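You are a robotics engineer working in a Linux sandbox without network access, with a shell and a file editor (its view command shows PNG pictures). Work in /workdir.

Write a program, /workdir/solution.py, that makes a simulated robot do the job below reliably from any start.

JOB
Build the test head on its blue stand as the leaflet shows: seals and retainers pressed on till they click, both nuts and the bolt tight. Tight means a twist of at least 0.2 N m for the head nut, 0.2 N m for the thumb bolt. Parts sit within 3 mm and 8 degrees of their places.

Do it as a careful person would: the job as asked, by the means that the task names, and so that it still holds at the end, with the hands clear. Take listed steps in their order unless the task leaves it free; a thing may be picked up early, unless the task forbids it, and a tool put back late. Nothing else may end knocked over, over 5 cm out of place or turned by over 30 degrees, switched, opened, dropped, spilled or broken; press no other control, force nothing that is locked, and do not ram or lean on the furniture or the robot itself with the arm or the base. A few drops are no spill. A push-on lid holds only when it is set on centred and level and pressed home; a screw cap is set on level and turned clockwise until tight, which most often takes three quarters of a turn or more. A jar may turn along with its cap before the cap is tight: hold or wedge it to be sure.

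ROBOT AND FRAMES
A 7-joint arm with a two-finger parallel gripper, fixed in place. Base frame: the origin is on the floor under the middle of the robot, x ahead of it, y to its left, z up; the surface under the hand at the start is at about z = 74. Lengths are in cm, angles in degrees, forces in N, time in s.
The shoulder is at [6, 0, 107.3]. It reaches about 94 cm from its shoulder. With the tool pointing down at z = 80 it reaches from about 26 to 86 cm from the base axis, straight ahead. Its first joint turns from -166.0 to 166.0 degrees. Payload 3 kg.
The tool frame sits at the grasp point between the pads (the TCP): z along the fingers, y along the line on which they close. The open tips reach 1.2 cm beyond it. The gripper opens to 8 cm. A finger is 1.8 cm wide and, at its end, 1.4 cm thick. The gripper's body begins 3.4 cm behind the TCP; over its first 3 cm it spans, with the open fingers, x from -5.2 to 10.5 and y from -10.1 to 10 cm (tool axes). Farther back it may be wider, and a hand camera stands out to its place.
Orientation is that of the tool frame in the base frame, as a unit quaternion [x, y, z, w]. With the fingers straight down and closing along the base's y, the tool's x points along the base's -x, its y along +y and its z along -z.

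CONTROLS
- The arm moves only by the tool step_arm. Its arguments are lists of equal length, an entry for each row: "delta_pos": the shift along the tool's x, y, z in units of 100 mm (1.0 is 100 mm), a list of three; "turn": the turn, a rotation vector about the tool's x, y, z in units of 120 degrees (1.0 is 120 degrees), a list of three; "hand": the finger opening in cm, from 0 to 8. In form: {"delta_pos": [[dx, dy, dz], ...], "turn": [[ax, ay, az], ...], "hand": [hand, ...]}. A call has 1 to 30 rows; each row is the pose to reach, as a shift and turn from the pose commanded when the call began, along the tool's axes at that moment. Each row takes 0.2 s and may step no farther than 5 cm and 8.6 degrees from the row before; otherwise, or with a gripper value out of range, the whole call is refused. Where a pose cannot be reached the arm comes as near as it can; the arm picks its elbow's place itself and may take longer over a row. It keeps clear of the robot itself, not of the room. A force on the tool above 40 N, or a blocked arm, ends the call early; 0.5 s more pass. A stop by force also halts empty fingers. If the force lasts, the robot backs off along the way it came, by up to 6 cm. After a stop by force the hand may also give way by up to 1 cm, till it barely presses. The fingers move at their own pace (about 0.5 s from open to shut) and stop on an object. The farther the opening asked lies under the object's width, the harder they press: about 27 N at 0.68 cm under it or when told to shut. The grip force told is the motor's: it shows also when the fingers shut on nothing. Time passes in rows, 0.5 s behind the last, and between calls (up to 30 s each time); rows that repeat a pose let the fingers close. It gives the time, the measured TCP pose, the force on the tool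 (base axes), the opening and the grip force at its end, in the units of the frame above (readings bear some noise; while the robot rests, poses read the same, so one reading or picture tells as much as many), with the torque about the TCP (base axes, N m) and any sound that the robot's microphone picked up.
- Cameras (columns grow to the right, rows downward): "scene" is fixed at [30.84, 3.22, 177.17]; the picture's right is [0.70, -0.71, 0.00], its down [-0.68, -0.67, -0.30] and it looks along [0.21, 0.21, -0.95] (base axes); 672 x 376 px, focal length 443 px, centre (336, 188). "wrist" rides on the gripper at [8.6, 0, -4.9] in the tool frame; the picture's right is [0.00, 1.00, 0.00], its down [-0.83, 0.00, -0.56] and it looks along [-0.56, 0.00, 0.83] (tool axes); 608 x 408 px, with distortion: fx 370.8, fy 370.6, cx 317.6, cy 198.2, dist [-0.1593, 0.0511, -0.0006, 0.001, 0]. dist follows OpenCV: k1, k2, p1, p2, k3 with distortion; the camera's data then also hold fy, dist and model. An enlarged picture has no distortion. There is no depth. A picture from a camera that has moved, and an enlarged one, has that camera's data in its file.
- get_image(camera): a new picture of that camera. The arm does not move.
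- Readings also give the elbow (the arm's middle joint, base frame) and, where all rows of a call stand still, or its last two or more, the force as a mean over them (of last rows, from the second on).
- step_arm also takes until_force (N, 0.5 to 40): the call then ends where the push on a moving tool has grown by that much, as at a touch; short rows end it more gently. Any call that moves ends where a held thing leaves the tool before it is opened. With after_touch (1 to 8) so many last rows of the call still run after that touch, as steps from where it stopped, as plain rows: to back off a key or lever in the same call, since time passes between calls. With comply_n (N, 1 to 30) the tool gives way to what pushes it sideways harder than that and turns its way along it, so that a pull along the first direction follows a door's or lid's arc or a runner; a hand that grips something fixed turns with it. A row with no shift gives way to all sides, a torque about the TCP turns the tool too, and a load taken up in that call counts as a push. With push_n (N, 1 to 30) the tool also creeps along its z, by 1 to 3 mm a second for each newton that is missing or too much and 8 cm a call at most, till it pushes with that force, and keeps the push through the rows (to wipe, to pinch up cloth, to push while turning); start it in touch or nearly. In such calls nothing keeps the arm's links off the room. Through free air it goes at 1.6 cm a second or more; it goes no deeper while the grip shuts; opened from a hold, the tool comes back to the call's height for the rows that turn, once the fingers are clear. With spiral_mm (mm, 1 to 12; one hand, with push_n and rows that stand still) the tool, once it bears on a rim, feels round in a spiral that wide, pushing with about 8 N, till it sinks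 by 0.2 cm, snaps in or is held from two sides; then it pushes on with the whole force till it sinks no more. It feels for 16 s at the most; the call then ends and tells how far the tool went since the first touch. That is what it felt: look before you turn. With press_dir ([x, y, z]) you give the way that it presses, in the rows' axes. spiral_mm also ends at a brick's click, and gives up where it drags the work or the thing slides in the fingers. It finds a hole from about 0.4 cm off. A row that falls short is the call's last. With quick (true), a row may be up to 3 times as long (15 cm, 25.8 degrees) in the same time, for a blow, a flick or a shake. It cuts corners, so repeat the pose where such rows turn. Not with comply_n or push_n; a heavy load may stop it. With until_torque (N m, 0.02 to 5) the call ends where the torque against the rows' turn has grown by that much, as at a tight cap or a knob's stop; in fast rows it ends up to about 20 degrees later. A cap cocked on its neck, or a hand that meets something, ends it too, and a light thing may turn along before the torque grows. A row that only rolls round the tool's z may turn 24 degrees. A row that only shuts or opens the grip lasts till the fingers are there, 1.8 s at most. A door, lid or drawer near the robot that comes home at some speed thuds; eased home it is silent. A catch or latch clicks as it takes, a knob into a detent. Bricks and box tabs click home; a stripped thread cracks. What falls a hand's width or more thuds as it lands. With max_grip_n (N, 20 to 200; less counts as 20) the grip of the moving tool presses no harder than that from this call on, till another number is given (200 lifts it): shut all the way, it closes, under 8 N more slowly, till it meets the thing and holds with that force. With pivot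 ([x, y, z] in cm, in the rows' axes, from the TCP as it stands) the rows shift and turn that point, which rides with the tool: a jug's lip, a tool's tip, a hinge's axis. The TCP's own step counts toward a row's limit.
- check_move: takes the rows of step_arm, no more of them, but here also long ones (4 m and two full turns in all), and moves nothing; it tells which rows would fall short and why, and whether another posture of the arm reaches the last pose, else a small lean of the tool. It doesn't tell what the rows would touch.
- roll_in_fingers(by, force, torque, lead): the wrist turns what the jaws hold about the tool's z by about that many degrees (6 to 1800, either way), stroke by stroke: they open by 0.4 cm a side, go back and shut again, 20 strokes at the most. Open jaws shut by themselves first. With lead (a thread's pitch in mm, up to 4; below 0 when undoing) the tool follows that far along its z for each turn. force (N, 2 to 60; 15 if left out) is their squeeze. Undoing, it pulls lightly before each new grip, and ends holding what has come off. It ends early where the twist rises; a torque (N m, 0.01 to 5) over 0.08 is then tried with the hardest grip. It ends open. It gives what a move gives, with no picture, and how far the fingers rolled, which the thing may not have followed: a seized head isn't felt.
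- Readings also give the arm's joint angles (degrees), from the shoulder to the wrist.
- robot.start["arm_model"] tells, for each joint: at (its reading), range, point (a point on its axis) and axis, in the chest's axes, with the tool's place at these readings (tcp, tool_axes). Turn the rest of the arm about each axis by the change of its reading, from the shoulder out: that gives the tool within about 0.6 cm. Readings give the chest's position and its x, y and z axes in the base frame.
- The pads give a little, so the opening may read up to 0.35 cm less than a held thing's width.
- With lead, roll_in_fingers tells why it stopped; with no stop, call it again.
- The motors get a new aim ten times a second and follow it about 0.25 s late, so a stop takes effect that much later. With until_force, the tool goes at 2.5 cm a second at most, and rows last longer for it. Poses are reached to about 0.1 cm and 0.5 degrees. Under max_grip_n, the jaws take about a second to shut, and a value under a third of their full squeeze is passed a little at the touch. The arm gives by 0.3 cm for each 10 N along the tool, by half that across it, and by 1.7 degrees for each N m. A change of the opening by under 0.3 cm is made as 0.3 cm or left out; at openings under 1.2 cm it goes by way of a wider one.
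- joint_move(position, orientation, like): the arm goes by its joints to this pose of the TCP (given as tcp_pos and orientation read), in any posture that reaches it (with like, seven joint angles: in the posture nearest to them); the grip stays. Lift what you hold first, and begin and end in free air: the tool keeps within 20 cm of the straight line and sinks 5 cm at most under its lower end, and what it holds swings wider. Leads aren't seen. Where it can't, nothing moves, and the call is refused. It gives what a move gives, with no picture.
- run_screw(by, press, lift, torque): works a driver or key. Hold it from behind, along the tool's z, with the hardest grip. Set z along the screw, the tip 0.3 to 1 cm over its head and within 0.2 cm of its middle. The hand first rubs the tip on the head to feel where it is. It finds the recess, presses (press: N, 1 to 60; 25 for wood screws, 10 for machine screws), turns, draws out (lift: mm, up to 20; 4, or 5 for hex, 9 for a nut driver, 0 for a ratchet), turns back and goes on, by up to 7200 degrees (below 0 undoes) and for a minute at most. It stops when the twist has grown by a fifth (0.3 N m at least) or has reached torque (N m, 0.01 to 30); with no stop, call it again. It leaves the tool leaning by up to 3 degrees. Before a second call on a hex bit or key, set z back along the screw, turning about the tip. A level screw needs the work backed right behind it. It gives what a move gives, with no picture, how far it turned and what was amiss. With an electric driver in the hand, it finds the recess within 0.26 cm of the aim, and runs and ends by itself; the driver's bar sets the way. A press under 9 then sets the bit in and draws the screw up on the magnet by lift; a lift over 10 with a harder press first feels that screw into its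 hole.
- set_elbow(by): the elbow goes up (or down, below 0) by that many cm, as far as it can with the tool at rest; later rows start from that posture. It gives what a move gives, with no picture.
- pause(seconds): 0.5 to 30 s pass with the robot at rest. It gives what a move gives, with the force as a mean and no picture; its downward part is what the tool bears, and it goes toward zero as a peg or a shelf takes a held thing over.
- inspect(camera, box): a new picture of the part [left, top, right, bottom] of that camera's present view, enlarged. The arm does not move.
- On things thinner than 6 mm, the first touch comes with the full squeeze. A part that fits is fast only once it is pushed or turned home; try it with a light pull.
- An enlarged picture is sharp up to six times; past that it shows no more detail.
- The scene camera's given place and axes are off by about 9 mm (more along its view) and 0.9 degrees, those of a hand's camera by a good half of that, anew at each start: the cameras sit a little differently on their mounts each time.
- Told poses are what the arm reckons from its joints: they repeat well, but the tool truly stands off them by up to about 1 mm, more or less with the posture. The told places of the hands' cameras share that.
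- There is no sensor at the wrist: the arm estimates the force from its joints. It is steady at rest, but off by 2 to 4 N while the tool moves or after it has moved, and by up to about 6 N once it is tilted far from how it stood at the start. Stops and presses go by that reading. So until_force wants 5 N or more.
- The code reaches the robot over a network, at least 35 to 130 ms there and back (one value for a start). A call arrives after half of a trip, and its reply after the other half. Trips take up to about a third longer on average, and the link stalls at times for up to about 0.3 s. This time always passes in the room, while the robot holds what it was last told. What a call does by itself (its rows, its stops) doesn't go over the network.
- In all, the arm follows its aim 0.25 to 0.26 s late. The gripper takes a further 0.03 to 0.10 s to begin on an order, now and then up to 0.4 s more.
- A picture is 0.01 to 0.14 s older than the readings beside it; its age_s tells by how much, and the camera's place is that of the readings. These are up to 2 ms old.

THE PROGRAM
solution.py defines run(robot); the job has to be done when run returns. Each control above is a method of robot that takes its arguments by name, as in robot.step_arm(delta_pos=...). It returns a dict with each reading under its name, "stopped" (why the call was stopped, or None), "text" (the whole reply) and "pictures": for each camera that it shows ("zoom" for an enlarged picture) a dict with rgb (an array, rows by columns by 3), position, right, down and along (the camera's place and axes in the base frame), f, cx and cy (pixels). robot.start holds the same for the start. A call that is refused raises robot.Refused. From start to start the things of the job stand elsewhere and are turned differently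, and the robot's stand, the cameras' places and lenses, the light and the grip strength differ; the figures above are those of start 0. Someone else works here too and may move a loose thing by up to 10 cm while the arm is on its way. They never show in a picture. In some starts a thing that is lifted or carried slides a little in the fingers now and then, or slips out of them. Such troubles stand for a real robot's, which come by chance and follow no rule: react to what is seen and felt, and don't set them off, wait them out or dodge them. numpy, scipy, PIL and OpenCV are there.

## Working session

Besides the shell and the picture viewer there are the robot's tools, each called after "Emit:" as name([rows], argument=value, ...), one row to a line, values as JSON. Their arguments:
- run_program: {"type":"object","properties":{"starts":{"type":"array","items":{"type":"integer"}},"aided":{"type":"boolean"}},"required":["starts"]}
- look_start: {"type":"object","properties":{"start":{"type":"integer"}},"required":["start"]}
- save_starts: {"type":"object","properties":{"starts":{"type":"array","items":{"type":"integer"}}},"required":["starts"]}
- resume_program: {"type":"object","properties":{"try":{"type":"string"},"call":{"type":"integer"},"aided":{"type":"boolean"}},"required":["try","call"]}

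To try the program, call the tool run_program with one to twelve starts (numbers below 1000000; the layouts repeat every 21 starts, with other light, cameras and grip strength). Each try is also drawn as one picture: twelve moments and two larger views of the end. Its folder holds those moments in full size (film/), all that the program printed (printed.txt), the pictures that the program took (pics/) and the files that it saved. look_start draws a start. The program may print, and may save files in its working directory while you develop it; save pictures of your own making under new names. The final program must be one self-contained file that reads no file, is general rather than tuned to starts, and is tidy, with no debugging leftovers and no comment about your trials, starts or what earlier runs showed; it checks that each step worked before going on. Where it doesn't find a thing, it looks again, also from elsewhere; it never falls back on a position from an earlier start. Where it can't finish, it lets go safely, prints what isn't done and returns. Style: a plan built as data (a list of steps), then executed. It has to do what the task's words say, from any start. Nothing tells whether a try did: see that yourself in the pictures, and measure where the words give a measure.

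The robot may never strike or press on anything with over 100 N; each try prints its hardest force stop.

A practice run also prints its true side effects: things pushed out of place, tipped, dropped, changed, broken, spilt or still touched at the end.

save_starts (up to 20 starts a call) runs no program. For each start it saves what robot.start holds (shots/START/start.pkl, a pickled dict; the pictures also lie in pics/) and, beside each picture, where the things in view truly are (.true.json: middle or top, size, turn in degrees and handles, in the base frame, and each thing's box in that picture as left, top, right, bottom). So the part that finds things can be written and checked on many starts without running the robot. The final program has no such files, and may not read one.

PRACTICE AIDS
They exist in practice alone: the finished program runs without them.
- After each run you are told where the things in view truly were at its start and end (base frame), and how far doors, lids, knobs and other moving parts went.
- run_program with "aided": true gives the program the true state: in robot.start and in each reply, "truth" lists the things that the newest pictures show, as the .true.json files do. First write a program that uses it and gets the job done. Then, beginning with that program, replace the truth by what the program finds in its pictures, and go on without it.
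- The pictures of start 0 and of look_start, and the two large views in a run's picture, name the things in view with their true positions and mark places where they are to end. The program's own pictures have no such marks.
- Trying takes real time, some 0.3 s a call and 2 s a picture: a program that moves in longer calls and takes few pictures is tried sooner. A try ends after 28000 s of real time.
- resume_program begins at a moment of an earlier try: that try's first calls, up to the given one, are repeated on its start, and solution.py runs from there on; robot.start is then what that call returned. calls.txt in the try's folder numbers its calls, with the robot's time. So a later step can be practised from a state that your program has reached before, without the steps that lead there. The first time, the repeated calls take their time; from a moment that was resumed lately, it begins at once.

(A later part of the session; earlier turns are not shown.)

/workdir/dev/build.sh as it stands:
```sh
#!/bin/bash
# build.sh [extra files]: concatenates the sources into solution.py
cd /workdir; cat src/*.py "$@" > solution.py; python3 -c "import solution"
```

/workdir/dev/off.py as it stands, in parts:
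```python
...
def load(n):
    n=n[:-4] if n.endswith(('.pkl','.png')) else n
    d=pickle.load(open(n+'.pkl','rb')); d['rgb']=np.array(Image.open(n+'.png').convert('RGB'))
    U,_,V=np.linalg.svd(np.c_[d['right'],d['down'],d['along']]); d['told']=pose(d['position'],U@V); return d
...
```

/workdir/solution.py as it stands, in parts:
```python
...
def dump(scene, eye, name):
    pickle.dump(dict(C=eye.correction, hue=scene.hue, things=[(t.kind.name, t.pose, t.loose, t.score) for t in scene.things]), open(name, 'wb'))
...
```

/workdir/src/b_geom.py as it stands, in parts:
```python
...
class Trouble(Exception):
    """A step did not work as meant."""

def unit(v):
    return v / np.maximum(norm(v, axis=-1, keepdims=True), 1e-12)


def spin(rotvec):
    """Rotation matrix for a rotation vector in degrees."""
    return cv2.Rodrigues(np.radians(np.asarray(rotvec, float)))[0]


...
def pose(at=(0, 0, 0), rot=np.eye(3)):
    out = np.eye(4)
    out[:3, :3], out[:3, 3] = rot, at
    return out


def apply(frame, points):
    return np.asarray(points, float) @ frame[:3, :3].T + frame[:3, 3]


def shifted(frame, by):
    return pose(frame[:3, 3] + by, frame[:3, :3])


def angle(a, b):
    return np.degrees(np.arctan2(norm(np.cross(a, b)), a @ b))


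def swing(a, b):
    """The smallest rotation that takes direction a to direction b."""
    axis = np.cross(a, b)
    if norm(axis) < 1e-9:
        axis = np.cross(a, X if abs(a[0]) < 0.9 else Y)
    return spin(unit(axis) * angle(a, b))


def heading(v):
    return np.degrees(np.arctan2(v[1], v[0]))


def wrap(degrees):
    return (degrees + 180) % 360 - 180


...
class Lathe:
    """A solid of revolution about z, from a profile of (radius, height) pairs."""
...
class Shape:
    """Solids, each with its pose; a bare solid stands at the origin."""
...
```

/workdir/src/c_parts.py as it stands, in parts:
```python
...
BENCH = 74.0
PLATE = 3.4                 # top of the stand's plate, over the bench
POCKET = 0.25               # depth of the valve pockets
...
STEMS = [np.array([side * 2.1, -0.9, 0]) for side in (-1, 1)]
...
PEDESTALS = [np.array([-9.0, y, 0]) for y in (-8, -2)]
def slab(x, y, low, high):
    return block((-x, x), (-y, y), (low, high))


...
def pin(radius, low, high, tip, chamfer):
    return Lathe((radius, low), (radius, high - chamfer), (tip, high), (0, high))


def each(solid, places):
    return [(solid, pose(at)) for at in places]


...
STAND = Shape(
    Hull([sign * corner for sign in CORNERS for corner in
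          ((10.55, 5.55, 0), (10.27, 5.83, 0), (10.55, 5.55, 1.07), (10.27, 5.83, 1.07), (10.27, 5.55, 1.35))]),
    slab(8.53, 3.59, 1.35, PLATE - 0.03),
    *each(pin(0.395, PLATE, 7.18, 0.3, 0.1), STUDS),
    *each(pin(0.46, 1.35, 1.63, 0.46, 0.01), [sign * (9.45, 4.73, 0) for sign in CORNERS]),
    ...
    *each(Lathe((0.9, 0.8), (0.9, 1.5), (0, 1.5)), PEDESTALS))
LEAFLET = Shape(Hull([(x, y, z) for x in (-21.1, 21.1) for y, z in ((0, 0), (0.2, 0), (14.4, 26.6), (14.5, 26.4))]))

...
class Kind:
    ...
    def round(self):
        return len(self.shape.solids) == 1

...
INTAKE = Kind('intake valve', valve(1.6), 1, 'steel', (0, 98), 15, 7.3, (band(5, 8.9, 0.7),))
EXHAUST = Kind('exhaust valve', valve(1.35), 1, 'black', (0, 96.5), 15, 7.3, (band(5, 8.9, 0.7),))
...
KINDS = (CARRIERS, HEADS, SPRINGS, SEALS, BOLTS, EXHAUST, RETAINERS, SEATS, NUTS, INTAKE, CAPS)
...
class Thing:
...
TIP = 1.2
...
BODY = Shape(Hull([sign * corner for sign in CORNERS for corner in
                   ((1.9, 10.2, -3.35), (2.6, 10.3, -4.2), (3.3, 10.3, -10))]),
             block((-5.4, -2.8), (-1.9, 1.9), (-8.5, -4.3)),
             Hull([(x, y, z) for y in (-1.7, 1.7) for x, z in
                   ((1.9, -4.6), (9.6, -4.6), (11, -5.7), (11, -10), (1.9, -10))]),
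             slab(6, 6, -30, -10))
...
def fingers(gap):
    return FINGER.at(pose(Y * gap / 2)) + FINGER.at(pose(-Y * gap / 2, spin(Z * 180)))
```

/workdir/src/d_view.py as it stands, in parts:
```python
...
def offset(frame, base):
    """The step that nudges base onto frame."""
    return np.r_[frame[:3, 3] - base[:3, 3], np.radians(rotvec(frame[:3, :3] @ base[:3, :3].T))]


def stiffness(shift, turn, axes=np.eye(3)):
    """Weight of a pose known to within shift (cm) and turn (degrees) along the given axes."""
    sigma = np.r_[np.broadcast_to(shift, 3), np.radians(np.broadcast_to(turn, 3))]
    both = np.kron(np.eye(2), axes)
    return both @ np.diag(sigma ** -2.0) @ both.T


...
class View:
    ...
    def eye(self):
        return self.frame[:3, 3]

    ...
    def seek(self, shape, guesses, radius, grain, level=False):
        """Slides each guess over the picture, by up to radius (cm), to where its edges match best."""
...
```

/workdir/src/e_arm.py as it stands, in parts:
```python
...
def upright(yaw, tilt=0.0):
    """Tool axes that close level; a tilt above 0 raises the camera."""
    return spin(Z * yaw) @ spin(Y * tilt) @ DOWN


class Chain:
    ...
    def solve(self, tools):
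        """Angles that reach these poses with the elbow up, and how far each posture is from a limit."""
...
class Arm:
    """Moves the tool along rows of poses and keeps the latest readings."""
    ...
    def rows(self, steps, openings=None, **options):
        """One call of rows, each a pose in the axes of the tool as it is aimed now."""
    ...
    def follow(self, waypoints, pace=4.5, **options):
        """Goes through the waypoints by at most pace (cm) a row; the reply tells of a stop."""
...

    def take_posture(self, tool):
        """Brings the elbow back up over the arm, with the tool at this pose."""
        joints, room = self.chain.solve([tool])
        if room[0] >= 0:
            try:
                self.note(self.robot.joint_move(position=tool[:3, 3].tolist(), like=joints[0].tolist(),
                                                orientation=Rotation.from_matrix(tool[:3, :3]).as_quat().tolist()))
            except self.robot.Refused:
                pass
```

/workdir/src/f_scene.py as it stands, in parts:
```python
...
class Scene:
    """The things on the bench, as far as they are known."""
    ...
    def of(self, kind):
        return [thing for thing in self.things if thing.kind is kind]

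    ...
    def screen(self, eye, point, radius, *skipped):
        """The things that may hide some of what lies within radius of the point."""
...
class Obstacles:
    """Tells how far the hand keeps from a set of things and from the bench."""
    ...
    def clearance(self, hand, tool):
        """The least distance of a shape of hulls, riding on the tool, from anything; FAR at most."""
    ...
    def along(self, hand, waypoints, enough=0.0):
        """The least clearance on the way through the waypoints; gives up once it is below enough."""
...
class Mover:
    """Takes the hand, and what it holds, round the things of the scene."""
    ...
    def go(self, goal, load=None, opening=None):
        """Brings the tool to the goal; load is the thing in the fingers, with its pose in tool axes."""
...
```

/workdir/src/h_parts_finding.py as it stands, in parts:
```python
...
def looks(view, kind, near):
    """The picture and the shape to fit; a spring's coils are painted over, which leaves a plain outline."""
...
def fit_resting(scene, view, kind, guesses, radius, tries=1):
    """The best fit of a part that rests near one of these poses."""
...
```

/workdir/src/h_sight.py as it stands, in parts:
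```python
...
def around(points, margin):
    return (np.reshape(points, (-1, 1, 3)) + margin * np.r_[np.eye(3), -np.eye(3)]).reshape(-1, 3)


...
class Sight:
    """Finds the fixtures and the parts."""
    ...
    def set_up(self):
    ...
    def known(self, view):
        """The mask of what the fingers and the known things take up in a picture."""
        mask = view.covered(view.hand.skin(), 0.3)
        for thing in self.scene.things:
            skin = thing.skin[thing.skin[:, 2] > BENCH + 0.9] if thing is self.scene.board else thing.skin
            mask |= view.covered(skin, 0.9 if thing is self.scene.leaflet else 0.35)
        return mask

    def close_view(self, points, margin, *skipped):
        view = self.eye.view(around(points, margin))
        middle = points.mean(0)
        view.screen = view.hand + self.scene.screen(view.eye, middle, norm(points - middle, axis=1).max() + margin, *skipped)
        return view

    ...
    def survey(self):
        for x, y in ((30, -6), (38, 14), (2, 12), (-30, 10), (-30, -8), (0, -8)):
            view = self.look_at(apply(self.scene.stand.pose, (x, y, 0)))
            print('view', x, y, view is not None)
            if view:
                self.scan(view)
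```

Emit:
run_program(starts=[15,16], aided=true)

```text
start 15: the program ran to its end; ended at 78 s after 64 calls; force stops 0; side effects: none; picture: runs/012_start15/film.png
truly, at the start (base frame, cm): bright intake valve middle [37.9, 58.6, 78.5], turned 0.0 degrees; black exhaust valve middle [30.4, 53.8, 78.5], turned 111.0 degrees; cylinder head middle [31.2, 31.0, 76.4], turned 114.0 degrees; spring seat middle [55.6, 11.1, 75.8], turned -47.0 degrees; valve spring middle [60.2, 28.3, 75.6], turned -47.0 degrees; lash cap middle [57.9, 40.7, 74.5], turned -132.0 degrees; spring seat middle [60.0, 15.2, 75.8], turned -47.0 degrees; valve spring middle [71.8, 28.0, 75.6], turned -142.0 degrees; lash cap middle [76.3, -2.3, 74.5], turned -103.0 degrees; rocker carrier middle [66.5, 2.7, 78.5], turned -66.0 degrees; stem seal middle [58.0, 25.1, 74.5], turned -149.0 degrees; spring retainer middle [79.7, 14.6, 75.0], turned 156.0 degrees; head nut middle [44.1, 47.4, 74.7], turned 110.0 degrees; stem seal middle [52.4, 3.5, 74.5], turned -163.0 degrees; spring retainer middle [74.8, 10.3, 75.3], turned 138.0 degrees; head nut middle [25.4, 66.5, 74.7], turned -24.0 degrees
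truly, at the end (base frame, cm): bright intake valve middle [37.9, 58.6, 78.5], turned 0.0 degrees; black exhaust valve middle [30.4, 53.8, 78.5], turned 111.0 degrees; cylinder head middle [31.2, 31.0, 76.4], turned 114.0 degrees; spring seat middle [55.6, 11.1, 75.8], turned -47.0 degrees; valve spring middle [60.2, 28.3, 75.6], turned -47.0 degrees; lash cap middle [57.9, 40.7, 74.5], turned -132.0 degrees; spring seat middle [60.0, 15.2, 75.8], turned -47.0 degrees; valve spring middle [71.8, 28.0, 75.6], turned -142.0 degrees; rocker carrier middle [66.5, 2.7, 78.5], turned -66.0 degrees; stem seal middle [58.0, 25.1, 74.5], turned -149.0 degrees; spring retainer middle [79.7, 14.6, 75.0], turned 156.0 degrees; head nut middle [44.1, 47.4, 74.7], turned 110.0 degrees; stem seal middle [52.4, 3.5, 74.5], turned -163.0 degrees; spring retainer middle [74.8, 10.3, 75.3], turned 138.0 degrees; head nut middle [25.4, 66.5, 74.7], turned -24.0 degrees; thumb bolt middle [84.7, 3.5, 75.3], turned -88.0 degrees
] -47.41431654481986
t 25.514519929885864 36.1
view 30 -6 True
   rough rocker carrier 0.77
   rocker carrier [67.7   1.89] 0.58 lean 0
   valve spring [72.09 28.51] 0.60 lean 0
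   valve spring [60.3  28.28] 0.54 lean 0
   stem seal [52.46  3.68] 0.80 lean 0
   stem seal [58.12 25.  ] 0.82 lean 0
   spring retainer [74.94 10.46] 0.66 lean 0
   rough exhaust valve 0.42
   exhaust valve [74.94 10.46] 0.26 lean 97
   rough thumb bolt 0.54
   thumb bolt [74.94 10.46] 0.31 lean 93
   spring retainer [82.    5.74] 0.36 lean 85
   rough exhaust valve 0.62
   exhaust valve [82.    5.74] 0.27 lean 94
   rough thumb bolt 0.73
   thumb bolt [82.    5.74] 0.47 lean 79
   spring retainer [79.61 14.6 ] 0.41 lean 81
   rough exhaust valve 0.59
   exhaust valve [79.61 14.6 ] 0.22 lean 58
   rough thumb bolt 0.55
   thumb bolt [79.61 14.6 ] 0.19 lean 111
   lash cap [60.05 15.43] 0.47 lean 20
   rough intake valve 0.49
   intake valve [60.05 15.43] 0.20 lean 93
   lash cap [ 77.77 -25.03] 0.33 lean 127
   rough intake valve 0.54
   intake valve [ 77.77 -25.03] 0.22 lean 100
   lash cap [76.49 -2.48] 0.58 lean 180
   rough intake valve 0.52
   intake valve [76.49 -2.48] 0.26 lean 100
view 38 14 True
   spring retainer [79.37 14.81] 0.54 lean 53
   rough exhaust valve 0.56
   exhaust valve [79.37 14.81] 0.21 lean 0
   rough thumb bolt 0.55
   thumb bolt [79.37 14.81] 0.24 lean 84
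view 2 12 True
   spring seat [44.06 47.69] 0.45 lean 0
   head nut [44.06 47.69] 0.68 lean 0
   lash cap [38.37 57.8 ] 0.38 lean 128
   rough intake valve 0.76
   intake valve [38.37 57.8 ] 0.56 lean 0
   lash cap [57.83 40.71] 0.64 lean 0
   rough intake valve 0.56
   intake valve [57.83 40.71] 0.30 lean 109
view -30 10 True
   rough cylinder head 0.16
   spring retainer [30.34 54.26] 0.30 lean 61
   rough exhaust valve 0.79
   exhaust valve [30.34 54.26] 0.52 lean 0
   rough thumb bolt 0.48
   thumb bolt [30.34 54.26] 0.23 lean 94
   spring seat [25.24 66.67] 0.40 lean 0
   head nut [25.24 66.67] 0.55 lean 0
   lash cap [59.16 64.82] 0.21 lean 144
   rough intake valve 0.27
view -30 -8 True
view 0 -8 True
   rough cylinder head 0.74
   cylinder head [30.32 31.56] 0.65 lean 0









































t 87 77 count {'spring seat': 0} low [('valve spring', np.float64(0.54)), ('thumb bolt', np.float64(0.47)), ('spring retainer', np.float64(0.54)), ('exhaust valve', np.float64(0.52)), ('head nut', np.float64(0.55))] lean [('thumb bolt', 79), ('lash cap', 180), ('spring retainer', 53)]

start 16: the program ran to its end; ended at 80 s after 77 calls; force stops 0; side effects: none; picture: runs/012_start16/film.png
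truly, at the start (base frame, cm): bright intake valve middle [39.7, 50.5, 78.5], turned 57.0 degrees; black exhaust valve middle [55.2, 47.9, 78.5], turned -106.0 degrees; cylinder head middle [25.2, 71.8, 76.4], turned 1.0 degrees; spring seat middle [55.9, 19.1, 75.8], turned -45.0 degrees; valve spring middle [56.6, 31.9, 75.6], turned 142.0 degrees; lash cap middle [34.2, 28.2, 74.5], turned 18.0 degrees; spring seat middle [60.1, 23.3, 75.8], turned -45.0 degrees; valve spring middle [87.8, 12.7, 75.6], turned -63.0 degrees; lash cap middle [64.4, 52.3, 74.5], turned -161.0 degrees; rocker carrier middle [75.7, 32.0, 75.7], turned 136.0 degrees; stem seal middle [79.7, 0.4, 74.5], turned -151.0 degrees; spring retainer middle [69.2, 24.3, 75.3], turned -176.0 degrees; head nut middle [49.9, 65.9, 74.7], turned -22.0 degrees; stem seal middle [77.5, 38.3, 74.5], turned 115.0 degrees; spring retainer middle [59.6, 9.6, 74.9], turned 24.0 degrees; head nut middle [51.5, 56.8, 74.7], turned -142.0 degrees
truly, at the end (base frame, cm): bright intake valve middle [39.7, 50.5, 78.5], turned 57.0 degrees; black exhaust valve middle [55.2, 47.9, 78.5], turned -106.0 degrees; cylinder head middle [25.2, 71.8, 76.4], turned 1.0 degrees; spring seat middle [55.9, 19.1, 75.8], turned -45.0 degrees; valve spring middle [56.6, 31.9, 75.6], turned 142.0 degrees; lash cap middle [34.2, 28.2, 74.5], turned 18.0 degrees; spring seat middle [60.1, 23.3, 75.8], turned -45.0 degrees; valve spring middle [87.8, 12.7, 75.6], turned -63.0 degrees; lash cap middle [64.4, 52.3, 74.5], turned -161.0 degrees; rocker carrier middle [75.7, 32.0, 75.7], turned 136.0 degrees; stem seal middle [79.7, 0.4, 74.5], turned -151.0 degrees; spring retainer middle [69.2, 24.3, 75.3], turned -176.0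 degrees; stem seal middle [77.5, 38.3, 74.5], turned 115.0 degrees; spring retainer middle [59.6, 9.6, 74.9], turned 24.0 degrees; head nut middle [51.5, 56.8, 74.7], turned -142.0 degrees; thumb bolt middle [52.5, 15.7, 75.2], turned -7.0 degrees
ntake valve 0.57
   intake valve [53.85 15.72] 0.31 lean 100
view 38 14 True
   stem seal [77.42 38.33] 0.71 lean 0
view 2 12 True
   spring retainer [55.02 47.76] 0.31 lean 156
   rough exhaust valve 0.83
   exhaust valve [55.02 47.76] 0.45 lean 0
   rough thumb bolt 0.56
   thumb bolt [55.02 47.76] 0.24 lean 82
   spring retainer [40.04 49.84] 0.28 lean 50
   rough exhaust valve 0.55
   exhaust valve [40.04 49.84] 0.36 lean 1
   rough thumb bolt 0.00
   spring retainer [68.96 24.79] 0.63 lean 0
   rough exhaust valve 0.43
   exhaust valve [68.96 24.79] 0.18 lean 1
   rough thumb bolt 0.56
   thumb bolt [68.96 24.79] 0.22 lean 84
   spring seat [51.35 56.9 ] 0.44 lean 0
   head nut [51.35 56.9 ] 0.70 lean 0
   spring seat [49.82 66.01] 0.46 lean 0
   head nut [49.82 66.01] 0.63 lean 0
   lash cap [40.75 50.63] 0.29 lean 117
   rough intake valve 0.66
   intake valve [40.75 50.63] 0.47 lean 0
   lash cap [64.18 52.32] 0.73 lean 0
view -30 10 True
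   rough cylinder head 0.70
   cylinder head [24.67 72.75] 0.59 lean 0
   spring retainer [54.45 48.22] 0.32 lean 88
   rough exhaust valve 0.80
   exhaust valve [54.45 48.22] 0.49 lean 0
   rough thumb bolt 0.43
   thumb bolt [54.45 48.22] 0.50 lean 70
view -30 -8 True
   lash cap [38.79 48.44] 0.28 lean 79
   rough intake valve 0.70
   intake valve [38.79 48.44] 0.50 lean 0
view 0 -8 True
   spring retainer [54.88 47.7 ] 0.34 lean 26
   rough exhaust valve 0.85
   exhaust valve [54.88 47.7 ] 0.52 lean 0
   rough thumb bolt 0.65
   thumb bolt [54.88 47.7 ] 0.36 lean 96
   spring retainer [48.42 15.74] 0.44 lean 118
   rough exhaust valve 0.62
   exhaust valve [48.42 15.74] 0.30 lean 107
   rough thumb bolt 0.69
   thumb bolt [48.42 15.74] 0.56 lean 89
   spring retainer [58.89 10.31] 0.46 lean 51
   rough exhaust valve 0.50
   exhaust valve [58.89 10.31] 0.17 lean 98
   rough thumb bolt 0.51
   thumb bolt [58.89 10.31] 0.25 lean 108
   lash cap [34.13 28.2 ] 0.73 lean 0
   lash cap [59.36  9.06] 0.40 lean 115
   rough intake valve 0.40
   intake valve [59.36  9.06] 0.19 lean 100
   lash cap [57.11 33.8 ] 0.21 lean 173
   rough intake valve 0.47
   intake valve [57.11 33.8 ] 0.19 lean 0









































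t 100 72 count {'thumb bolt': 2, 'spring retainer': 1, 'spring seat': 0} low [('rocker carrier', np.float64(0.46)), ('intake valve', np.float64(0.47)), ('thumb bolt', np.float64(0.5)), ('exhaust valve', np.float64(0.52))] lean [('rocker carrier', 73), ('thumb bolt', 70), ('thumb bolt', 89)]
```

```bash
cd /workdir; python3 - <<'EOF'
s=open('/workdir/src/h_sight.py').read()
s=s.replace('''            skin = thing.skin[thing.skin[:, 2] > BENCH + 0.9] if thing is self.scene.board else thing.skin
''','''            skin = apply(thing.pose, BOARD_PEGS.skin()) if thing is self.scene.board else thing.skin
''').replace('print(','trace(')
s+='''
    def measure(self, part, radius=0.8):
        """Looks at a resting part from where the hand is, and puts its pose right."""
        view = self.close_view(part.skin, radius, part)
        fit = fit_resting(self.scene, view, part.kind, [part.pose], radius)
        trace('measure', part.kind.name, '%.2f' % fit.score, fit.pose[:3, 3] - part.pose[:3, 3], 'lean %.1f' % angle(fit.pose[:3, 2], Z))
        if fit.score < 0.42:
            raise Lost(part)
        part.pose = fit.pose

    def measure_held(self, part, view):
        """Puts right how the part sits in the fingers; its pose is in tool axes."""
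        expected = view.tool @ part.pose
        view, shape = looks(view, part.kind, expected[:3, 3])
        found = view.seek(shape, [expected], 0.35, 0.03)[0]
        hold = stiffness((0.2, 0.08, 0.12), (1, 2.5, 2), view.tool[:3, :3])
        fit = view.fit(shape, found.pose, hold, expected, reach=0.08)
        step = offset(inv(view.tool) @ fit.pose, part.pose)
        trace('held', part.kind.name, '%.2f' % fit.score, step[:3], np.degrees(step[3:]))
        part.pose = inv(view.tool) @ fit.pose
        return fit
'''
open('/workdir/src/h_sight.py','w').write(s)
s=open('/workdir/src/c_parts.py').read()
a=s.index('BOARD = '); b=s.index('LEAFLET = ')
s=s[:a]+'''BOARD_PEGS = Shape((Lathe((0.9, 0.8), (0.9, 5.78), (0.44, 5.78), (0.44, 4.8)), pose((8.6, 7.1, 0))),
                   *each(pin(0.3, 0.8, 1.55, 0.18, 0.2), [(-3, 7.5, 0), (0, 7.5, 0)]))
BOARD = BOARD_PEGS + Shape(slab(12.48, 11.48, 0, 0.8), *each(Lathe((0.9, 0.8), (0.9, 1.5), (0, 1.5)), PEDESTALS))
'''+s[b:]
open('/workdir/src/c_parts.py','w').write(s)
s=open('/workdir/src/b_geom.py').read()
s=s.replace('''def unit(v):''','''class Lost(Trouble):
    """A part is not where it was thought to be."""

    def __init__(self, part):
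        super().__init__(f'the {part.kind.name} is not where it was')
        self.part = part


def unit(v):''',1)
open('/workdir/src/b_geom.py','w').write(s)
s=open('/workdir/src/e_arm.py').read()
s=s.replace('''    def take_posture''','''    def grip(self, opening, **options):
        """Sets the fingers, with the tool at rest."""
        return self.rows([np.eye(4)], opening, **options)

    def take_posture''')
open('/workdir/src/e_arm.py','w').write(s)
EOF
cat > dev/devlib.py <<'EOF'

import pickle, time, os, json
from PIL import Image
np.set_printoptions(precision=2, suppress=True, linewidth=200)
LOG = dict(n=0, tag='v', truth=None, calls=0, time=0, name='')
def trace(*a):
    with open('log.txt', 'a') as f: print('[%d %.0f %s]' % (LOG['calls'], LOG['time'], LOG['name'][:3]), *a, file=f)
class Spy:
    """saves every picture with its camera data"""
    def __init__(s, robot, start=None): s._r = robot; s.start = {**(start or {}), **{k: v for k, v in robot.start.items() if not (start and k == 'pictures')}}; s.Refused = robot.Refused; s.last = s.start
    def __getattr__(s, name):
        f = getattr(s._r, name)
        def call(**kw):
            LOG['calls'] += 1
            r = f(**kw)
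            if 'tcp_pos' in r:
                s.last = r; LOG['time'] = r['time']
                extra = {k: v for k, v in r.items() if v and k not in ('text', 'time', 'tcp_pos', 'orientation', 'wrist_force', 'moment', 'finger_gap', 'grasp_force', 'joint angles', 'elbow', 'chest position', 'chest axes', 'pictures', 'truth') and not k.startswith('joints allow')}
                lines = [l for l in r['text'].split('\n') if l.split(':')[0] not in r]
                if extra or lines: trace('   >>', name, extra, lines)
            if name == 'inspect':
                p = r['pictures']['zoom']; nm = '%03d_%s' % (LOG['n'], LOG['tag']); LOG['n'] += 1; LOG['truth'] = r.get('truth'); LOG['name'] = nm
                Image.fromarray(p['rgb']).save(nm + '.png', compress_level=1)
                d = {k: v for k, v in p.items() if k != 'rgb'}; d.update(truth=r.get('truth'), name=nm, gap=s.last['finger_gap'], box=kw['box'], q=s.last['joint angles'])
                if 'job' in LOG: d['state'] = state(LOG['job'])
                pickle.dump(d, open(nm + '.pkl', 'wb'))
            return r
        return call
def state(job):
    return dict(C=job.sight.eye.correction, hue=job.scene.hue, things=[(t.kind.name, t.pose, t.loose, t.score) for t in job.scene.things], calls=LOG['calls'], n=LOG['n'],
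                held=(job.held.kind.name, job.held.pose) if job.held else None, opening=job.arm.opening, area=job.scene.area)
def restore(job, st):
    kinds = {k.name: k for k in KINDS}; kinds.update({'stand': Kind('stand', STAND), 'leaflet': Kind('leaflet', LEAFLET), 'kitting board': Kind('kitting board', BOARD)})
    sc = job.scene; sc.things[:] = [Thing(kinds[n], p, l, s) for n, p, l, s in st['things']]; sc.hue = st['hue']; job.sight.eye.correction = st['C']; sc.area = st['area']
    for t in sc.things:
        if t.kind.name in ('stand', 'leaflet', 'kitting board'): setattr(sc, t.kind.name.split()[-1], t)
    job.held = Thing(kinds[st['held'][0]], st['held'][1]) if st['held'] else None; job.arm.opening = st['opening']
def save(job, name):
    job.arm.rows([np.eye(4)])
    pickle.dump(dict(state(job), start={k: v for k, v in job.arm.robot.start.items()}), open(name + '.pk', 'wb')); trace('SAVED', name, 'call', LOG['calls']); print('saved', name, LOG['calls'])
def begin(robot, path=None):
    st = pickle.load(open('/workdir/runs/' + path, 'rb')) if path else None
    job = Job(Spy(robot, st and st['start']))
    if st: restore(job, st); LOG['calls'] = st['calls']
    LOG['job'] = job
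    return job
def truth_of(job, name):
    S = job.scene.stand.pose
    return [(np.round(apply(inv(S), t['centre']), 2).tolist(), t['tilt']) for t in LOG['truth'] or [] if name in t['name'] and 'centre' in t and norm(apply(inv(S), t['centre'])[:2]) < 9]
EOF
sed -i 's/^        self.hue = None         # the bench.s colour/&\n        self.area = None        # an outline within which there is bench/' src/f_scene.py
cat > src/i_hand.py <<'EOF'


# ---------------------------------------------------------------- taking and setting down

class Job:
    def __init__(self, robot):
        self.arm, self.scene = Arm(robot), Scene()
        self.mover = Mover(self.arm, self.scene)
        self.sight = Sight(self.arm, self.scene, self.mover)
        self.held = None    # the part in the fingers, with its pose in tool axes

    def ranked(self, tools, costs=0.0):
        """Those of the tool poses that the arm reaches, each with a cost; the easiest first."""
        joints, room = self.arm.chain.solve(tools)
        costs = costs + abs(joints[:, 6]) / 150 + np.maximum(0, 15 - room) / 15
        return [(costs[i], i) for i in np.argsort(costs) if room[i] >= 1]

    def best_of(self, tools, hands, obstacles, way, costs=0.0):
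        """The best of the tool poses, by reach and by clearance along the way (tool axes) to it; or None."""
        best = (np.inf, None, None)
        above = self.arm.chain.solve([tool @ way for tool in tools])[1]
        for cost, i in self.ranked(tools, costs):
            if cost > best[0]:
                break
            for extra, (opening, hand) in enumerate(hands if above[i] >= 0 else []):
                free = obstacles.along(hand, [tools[i], tools[i] @ way], 0.08)
                total = cost + 0.5 * extra + 4 * max(0, 0.45 - free)
                if free >= 0.08 and total < best[0]:
                    best = (total, i, opening)
        return best[1:] if best[1] is not None else None

    def hands(self, width):
        return [(gap, BODY + fingers(gap)) for gap in (width + 1.0, width + 0.45)]

    def building_grasp(self, part):
        """A grasp from straight above with which the part can be built in: (tool, opening) or None."""
        kind, grip = part.kind, part.kind.grips[0]
        at = apply(part.pose, Z * (kind.tips + TIP) + (grip.a[0], grip.a[1], 0))
        yaws = np.arange(0, 360, 10) if kind.round else heading(part.pose[:3, 0]) + np.array([0, 180])
        tools = [pose(at, upright(yaw)) for yaw in yaws]
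        found = self.best_of(tools, self.hands(grip.width), Obstacles(self.scene, part), pose(-Z * 5))
        return found and (tools[found[0]], found[1])

    def take(self, part, tool, opening, width):
        arm, scene = self.arm, self.scene
        self.mover.go(tool @ pose(-Z * 5), opening=opening)
        before = part.pose
        self.sight.measure(part)
        tool = shifted(tool, part.pose[:3, 3] - before[:3, 3]) if part.kind.round else part.pose @ inv(before) @ tool
        arm.follow([tool @ pose(-Z * 1.5)], 2)
        reply = arm.follow([tool], 0.5, until_force=8)
        trace('at grasp', offset(arm.tool, tool)[:3], arm.force)
        reply = arm.grip(max(0, width - 1.0))
        trace('gripped', arm.gap, reply['grasp_force'], arm.force)
        scene.things.remove(part)
        part.pose = inv(arm.tool) @ part.pose
        self.held = part
        arm.follow([shifted(arm.tool, Z * 1), shifted(arm.tool, Z * 3)], 1)
        trace('lifted', arm.gap, arm.force)

    def carry(self, target, rise, bottom=0.0, release=0.5, costs=None, yaws=None):
        """Brings the held part to stand rise over the target."""
        part, scene = self.held, self.scene
        width = part.kind.grips[0].width
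        yaws = np.arange(0, 360, 10) if part.kind.round else [0] if yaws is None else yaws
        tools = [target @ pose(Z * bottom, spin(Z * yaw)) @ inv(part.pose) for yaw in yaws]
        hands = [(width + release, BODY + fingers(width + release))]
        found = self.best_of(tools, hands, Obstacles(scene), pose(part.pose[:3, 2] * (rise - bottom)))
        if not found:
            raise Trouble('no room for the hand')
        tool = tools[found[0]]
        trace('carry yaw', wrap(heading(tool[:3, 1]) - 90 - heading(scene.stand.pose[:3, 1])), 'free %.2f' % Obstacles(scene).clearance(hands[0][1], tool))
        self.mover.go(shifted(tool, Z * (rise - bottom)), part)

    def over(self, target):
        """The tool pose, turned as little as can be, at which the held part is at the target."""
        part, tool = self.held, self.arm.tool
        now = tool @ part.pose
        if part.kind.round:
            target = pose(target[:3, 3], swing(now[:3, 2], target[:3, 2]) @ now[:3, :3])
        return target @ inv(part.pose)

    def let_go(self, extra=0.6, loose=False):
        arm, part = self.arm, self.held
        part.pose, part.loose, self.held = arm.tool @ part.pose, loose, None
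        self.scene.things.append(part)
        arm.grip(part.kind.grips[0].width + extra)
        return part
EOF
cat > dev/x4.py <<'EOF'
def fetch(job, kind):
    LOG['tag'] = kind.name.replace(' ', '_')
    parts = sorted([p for p in job.scene.of(kind) if p.loose], key=lambda p: p.lean + norm(p.pose[:2, 3]) / 10)
    for part in parts:
        g = job.building_grasp(part)
        if g: break
    job.take(part, *g, kind.grips[0].width); return part
def look_both(job, base):
    part, sight = job.held, job.sight
    skin = apply(job.arm.tool @ part.pose, part.kind.shape.skin())
    v = sight.eye.view(np.r_[base.skin, skin]); v.screen = v.hand + part.kind.shape.at(v.tool @ part.pose) + job.scene.screen(v.eye, base.middle, 10, base, job.scene.stand)
    fit = v.fit(base.kind.shape, base.pose, stiffness(0.1, 0.15), reach=0.15); e = offset(fit.pose, base.pose)
    trace('base %.2f' % fit.score, e[:3], np.degrees(e[3:]))
    v = sight.eye.view(around(skin, .4)); sight.measure_held(part, v)
    return fit.pose
def run(robot):
    job = begin(robot); arm, scene, sight = job.arm, job.scene, job.sight
    LOG['tag'] = 'setup'; sight.set_up(); LOG['tag'] = 'survey'; sight.survey()
    print({k.name: len(scene.of(k)) for k in KINDS if len(scene.of(k)) != k.count}); save(job, 'surveyed')
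    for kind, at in zip((INTAKE, EXHAUST), STEMS):
        fetch(job, kind)
        local = pose(at + Z * (PLATE - POCKET))
        job.carry(scene.stand.pose @ local, 1.5)
        target = look_both(job, scene.stand) @ local
        arm.follow([job.over(shifted(target, Z * .8))], 1)
        goal = job.over(shifted(target, -Z * .5)); arm.follow([goal], .15, until_force=6)
        trace('down', apply(inv(target), (arm.tool @ job.held.pose)[:3, 3]), arm.force)
        part = job.let_go(); arm.follow([shifted(arm.tool, Z * 4)], 2)
        v = sight.close_view(part.skin, .5, part, scene.stand); fit = v.fit(kind.shape, part.pose, stiffness(.3, 1), reach=.2)
        trace('stands %.2f' % fit.score, apply(inv(target), fit.pose[:3, 3]), truth_of(job, 'valve'), [t['foot_top_z'] for t in LOG['truth'] if 'ke valve' in t['name'] or 'st valve' in t['name']]); part.pose = fit.pose
    save(job, 'valves')
EOF
dev/build.sh dev/devlib.py dev/x4.py
```

```text
(no output)
```

Emit:
run_program(starts=[2], aided=true)

```text
start 2: the program ran to its end; ended at 136 s after 110 calls; force stops 0; side effects: none; picture: runs/013_start2/film.png
truly, at the start (base frame, cm): bright intake valve middle [30.9, 31.6, 78.5], turned -138.0 degrees; black exhaust valve middle [46.5, 61.1, 78.5], turned 112.0 degrees; cylinder head middle [33.3, 45.2, 76.4], turned -17.0 degrees; spring seat middle [62.9, 4.9, 75.8], turned -45.0 degrees; valve spring middle [55.0, 7.1, 75.2], turned 51.0 degrees; lash cap middle [80.5, -19.1, 74.5], turned -86.0 degrees; spring seat middle [67.2, 9.2, 75.8], turned -45.0 degrees; valve spring middle [50.4, 15.9, 75.6], turned 33.0 degrees; lash cap middle [69.9, -11.9, 74.5], turned -81.0 degrees; rocker carrier middle [81.0, -3.8, 78.5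], turned 8.0 degrees; spring retainer middle [85.7, -15.5, 74.5], turned 73.0 degrees; head nut middle [22.8, 34.5, 74.7], turned -49.0 degrees; stem seal middle [74.2, 7.4, 75.3], turned 136.0 degrees; spring retainer middle [67.9, 22.5, 74.5], turned -29.0 degrees; head nut middle [56.7, 48.2, 74.7], turned 53.0 degrees; thumb bolt middle [67.3, 31.4, 74.9], turned -1.0 degrees
truly, at the end (base frame, cm): black exhaust valve middle [56.0, 24.8, 81.8], turned 74.0 degrees; cylinder head middle [33.3, 45.2, 76.4], turned -17.0 degrees; spring seat middle [62.9, 4.9, 75.8], turned -45.0 degrees; valve spring middle [55.0, 7.1, 75.2], turned 51.0 degrees; spring seat middle [67.2, 9.2, 75.8], turned -45.0 degrees; valve spring middle [50.4, 15.9, 75.6], turned 33.0 degrees; rocker carrier middle [81.0, -3.8, 78.5], turned 8.0 degrees; stem seal middle [48.3, 22.7, 74.5], turned 13.0 degrees; spring retainer middle [85.7, -15.5, 74.5], turned 73.0 degrees; head nut middle [22.8, 34.5, 74.7], turned -49.0 degrees; stem seal middle [74.2, 7.4, 75.3], turned 136.0 degrees; spring retainer middle [67.9, 22.5, 74.5], turned -29.0 degrees; head nut middle [56.7, 48.2, 74.7], turned 53.0 degrees; thumb bolt middle [67.3, 31.4, 74.9], turned -1.0 degrees; kitting board middle [75.0, 4.2, 76.9], turned -45.0 degrees; leaflet middle [83.2, 47.8, 87.3], turned -41.0 degrees
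{'valve spring': 1, 'spring seat': 1}
saved surveyed 81
saved valves 110
```

```bash
cd /workdir; ls; wc -l src/*.py dev/*.py; cat runs/013_start2/log.txt | tail -120
```

```text
dev
pics
runs
shots
solution.py
src
start0
    16 src/a_head.py
   224 src/b_geom.py
   178 src/c_parts.py
   177 src/d_view.py
   118 src/e_arm.py
   132 src/f_scene.py
    68 src/g_eye.py
   124 src/h_parts_finding.py
   195 src/h_sight.py
    88 src/i_hand.py
    45 dev/armlib.py
    49 dev/devlib.py
    19 dev/e1.py
    22 dev/e2.py
    26 dev/e3.py
    23 dev/e4.py
    45 dev/lib0.py
    20 dev/m1.py
     8 dev/m2.py
    23 dev/m3.py
    26 dev/m4.py
    17 dev/m5.py
    25 dev/m6.py
    13 dev/mont.py
    97 dev/off.py
    18 dev/rect.py
    26 dev/x1.py
    20 dev/x2.py
     7 dev/x3.py
    31 dev/x4.py
  1880 total
[3 4 000] stand 0.0 [0. 0. 0.] 0.0
[6 8 001] stand 0.2942932134264167 [ 63.66 -27.14  74.34] -173.50979764373477
[9 15 002] stand 0.7422894740356987 [54.79 27.15 74.84] -44.684607024781485
[11 17 003] leaflet 0.6141635712169148 [77.05 41.82 73.98] -40.203564620138785
[23 41 009] calibration 11.30640515742369 48 [ 0.08 -0.28  0.55] [-0.24 -0.65  0.17] [55.12 26.79 74.02] [ -0.02  -0.01 -44.97]
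[23 41 009] leaflet 0.9273674364479284 [77.08 40.52 74.01] -40.48632555192398
[25 48 010] board 0.5825724266048513 [74.81  4.13 73.98] -44.97918916190554
[28 52 011] view 30 -6 True
[28 52 011]    rough rocker carrier 0.78
[29 52 012]    rocker carrier [84.45 -4.16] 0.58 lean 0
[30 52 013]    stem seal [74.19  7.58] 0.82 lean 0
[31 52 014]    spring retainer [65.79 27.41] 0.34 lean 147
[31 52 014]    rough exhaust valve 0.37
[31 52 014]    rough thumb bolt 0.53
[32 52 015]    thumb bolt [65.79 27.41] 0.25 lean 92
[33 52 016]    spring retainer [67.94 22.26] 0.74 lean 0
[34 52 017]    spring retainer [ 85.54 -15.28] 0.57 lean 0
[34 52 017]    rough exhaust valve 0.58
[35 52 018]    exhaust valve [ 85.54 -15.28] 0.24 lean 101
[35 52 018]    rough thumb bolt 0.54
[36 52 019]    thumb bolt [ 85.54 -15.28] 0.34 lean 95
[37 52 020]    lash cap [62.8   5.06] 0.50 lean 9
[37 52 020]    rough intake valve 0.53
[38 52 021]    intake valve [62.8   5.06] 0.28 lean 101
[39 52 022]    lash cap [67.13  9.45] 0.45 lean 105
[39 52 022]    rough intake valve 0.44
[40 52 023]    intake valve [67.13  9.45] 0.31 lean 100
[41 52 024]    lash cap [ 80.08 -18.67] 0.64 lean 0
[41 52 024]    rough intake valve 0.52
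[42 52 025]    intake valve [ 80.08 -18.67] 0.23 lean 107
[43 52 026]    lash cap [ 84.72 -32.2 ] 0.35 lean 129
[43 52 026]    rough intake valve 0.48
[44 52 027]    intake valve [ 84.72 -32.2 ] 0.35 lean 103
[45 52 028]    lash cap [66.46 29.67] 0.39 lean 74
[45 52 028]    rough intake valve 0.50
[46 52 029]    intake valve [66.46 29.67] 0.21 lean 106
[48 68 030] view 38 14 True
[50 72 031] view 2 12 True
[51 72 032]    spring retainer [65.86 27.58] 0.30 lean 89
[51 72 032]    rough exhaust valve 0.53
[52 72 033]    exhaust valve [65.86 27.58] 0.29 lean 0
[52 72 033]    rough thumb bolt 0.53
[53 72 034]    thumb bolt [65.86 27.58] 0.37 lean 87
[54 72 035]    spring seat [56.65 48.2 ] 0.44 lean 0
[54 72 035]    head nut [56.65 48.2 ] 0.66 lean 0
[55 72 036]    spring seat [67.3   8.74] 0.65 lean 0
[55 72 036]    head nut [67.3   8.74] 0.42 lean 0
[56 72 037]    lash cap [66.4  29.16] 0.41 lean 92
[56 72 037]    rough intake valve 0.61
[57 72 038]    intake valve [66.4  29.16] 0.32 lean 92
[59 81 039] view -30 10 True
[60 81 040]    spring retainer [46.22 60.92] 0.32 lean 160
[60 81 040]    rough exhaust valve 0.83
[61 81 041]    exhaust valve [46.22 60.92] 0.49 lean 0
[61 81 041]    rough thumb bolt 0.64
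[62 81 042]    thumb bolt [46.22 60.92] 0.34 lean 84
[63 81 043]    lash cap [65.49 58.74] 0.37 lean 116
[63 81 043]    rough intake valve 0.46
[64 81 044]    intake valve [65.49 58.74] 0.19 lean 0
[66 86 045] view -30 -8 True
[66 86 045]    rough cylinder head 0.76
[67 86 046]    cylinder head [33.69 45.36] 0.67 lean 0
[68 86 047]    stem seal [48.04 22.93] 0.79 lean 0
[69 86 048]    spring seat [22.67 34.35] 0.47 lean 152
[69 86 048]    head nut [22.67 34.35] 0.73 lean 0
[70 86 049]    lash cap [29.93 32.19] 0.38 lean 14
[70 86 049]    rough intake valve 0.81
[71 86 050]    intake valve [29.93 32.19] 0.56 lean 0
[73 94 051] view 0 -8 True
[74 94 052]    valve spring [50.45 15.75] 0.70 lean 0
[75 94 053]    valve spring [55.1   7.03] 0.49 lean 98
[76 94 054]    spring retainer [65.84 27.7 ] 0.34 lean 61
[76 94 054]    rough exhaust valve 0.59
[77 94 055]    exhaust valve [65.84 27.7 ] 0.40 lean 92
[77 94 055]    rough thumb bolt 0.70
[78 94 056]    thumb bolt [65.84 27.7 ] 0.50 lean 84
[79 94 057]    lash cap [66.15 25.38] 0.29 lean 15
[79 94 057]    rough intake valve 0.51
[80 94 058]    intake valve [66.15 25.38] 0.24 lean 102
[81 100 058]    >> step_arm {'mean force': [-0.97, -2.44, -0.17]} []
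[81 100 058] SAVED surveyed call 81
[83 103 059] measure intake valve 0.59 [-0.07  0.13 -0.02] lean 0.2
[85 106 059] at grasp [-0.03  0.02  0.04] [ 1.2 -1.2  1. ]
[86 107 059]    >> step_arm {'mean force': [1.85, -1.43, 0.94]} []
[86 107 059] gripped 0.61 31.0 [ 1.8 -1.5  0.8]
[87 108 059]    >> step_arm {'stopped': 'stopped in row 5: the held thing left the tool; the commanded pose is now the measured one', 'stopped in row 5': 'the held thing left the tool; the commanded pose is now the measured one'} []
[87 108 059] lifted 0.0 [-1.1 -1.8 -2.2]
[87 108 059] carry yaw -12.020455811321142 free 2.50
[89 111 060] base 0.73 [-0.02  0.04  0.08] [-0.04 -0.05  0.05]
[90 111 061] held intake valve 0.13 [0.35 0.15 0.05] [ 0.45 -1.51  0.05]
[92 114 061] down [-0.04  0.02 -0.47] [ 0.4 -1.6  1.3]
[93 115 061]    >> step_arm {'mean force': [0.46, -1.59, 1.33]} []
[95 116 062] stands 0.28 [-0.01 -0.08  0.09] [] [[74.0, 83.0], [74.0, 83.0]]
[97 119 063] measure exhaust valve 0.52 [ 0.    0.07 -0.01] lean 0.0
[99 122 063] at grasp [0.   0.   0.01] [-0.7 -0.7  1.3]
[100 123 063]    >> step_arm {'mean force': [-0.68, -0.66, 0.92]} []
[100 123 063] gripped 0.61 31.6 [-0.6 -0.6  0.8]
[101 124 063] lifted 0.61 [ 0.  -0.7 -2.1]
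[101 124 063] carry yaw -20.590890977724086 free 1.10
[103 129 064] base 0.75 [-0.01  0.02  0.07] [-0.04 -0.04  0.07]
[104 129 065] held exhaust valve 0.80 [-0.12  0.03  0.08] [-0.39  0.29  0.01]
[106 132 065]    >> step_arm {'stopped': "stopped in row 9: the force on the tool changed by as much as was asked; the commanded pose now lies on the row's line, as far along as the tool got", 'stopped in row 9': "the force on the tool changed by as much as was asked; the commanded pose now lies on the row's line, as far along as the tool got"} []
[106 132 065] down [ 0.04  0.09 -0.01] [ 0.  -1.   1.2]
[107 134 065]    >> step_arm {'mean force': [0.17, -0.69, 0.77]} []
[109 135 066] stands 0.71 [-0.03 -0.01 -0.02] [([2.03, -0.79, 7.78], 0)] [[74.0, 83.0], [77.3, 86.3]]
[110 136 066]    >> step_arm {'mean force': [-0.12, -1.47, -1.12]} []
[110 136 066] SAVED valves call 110
```

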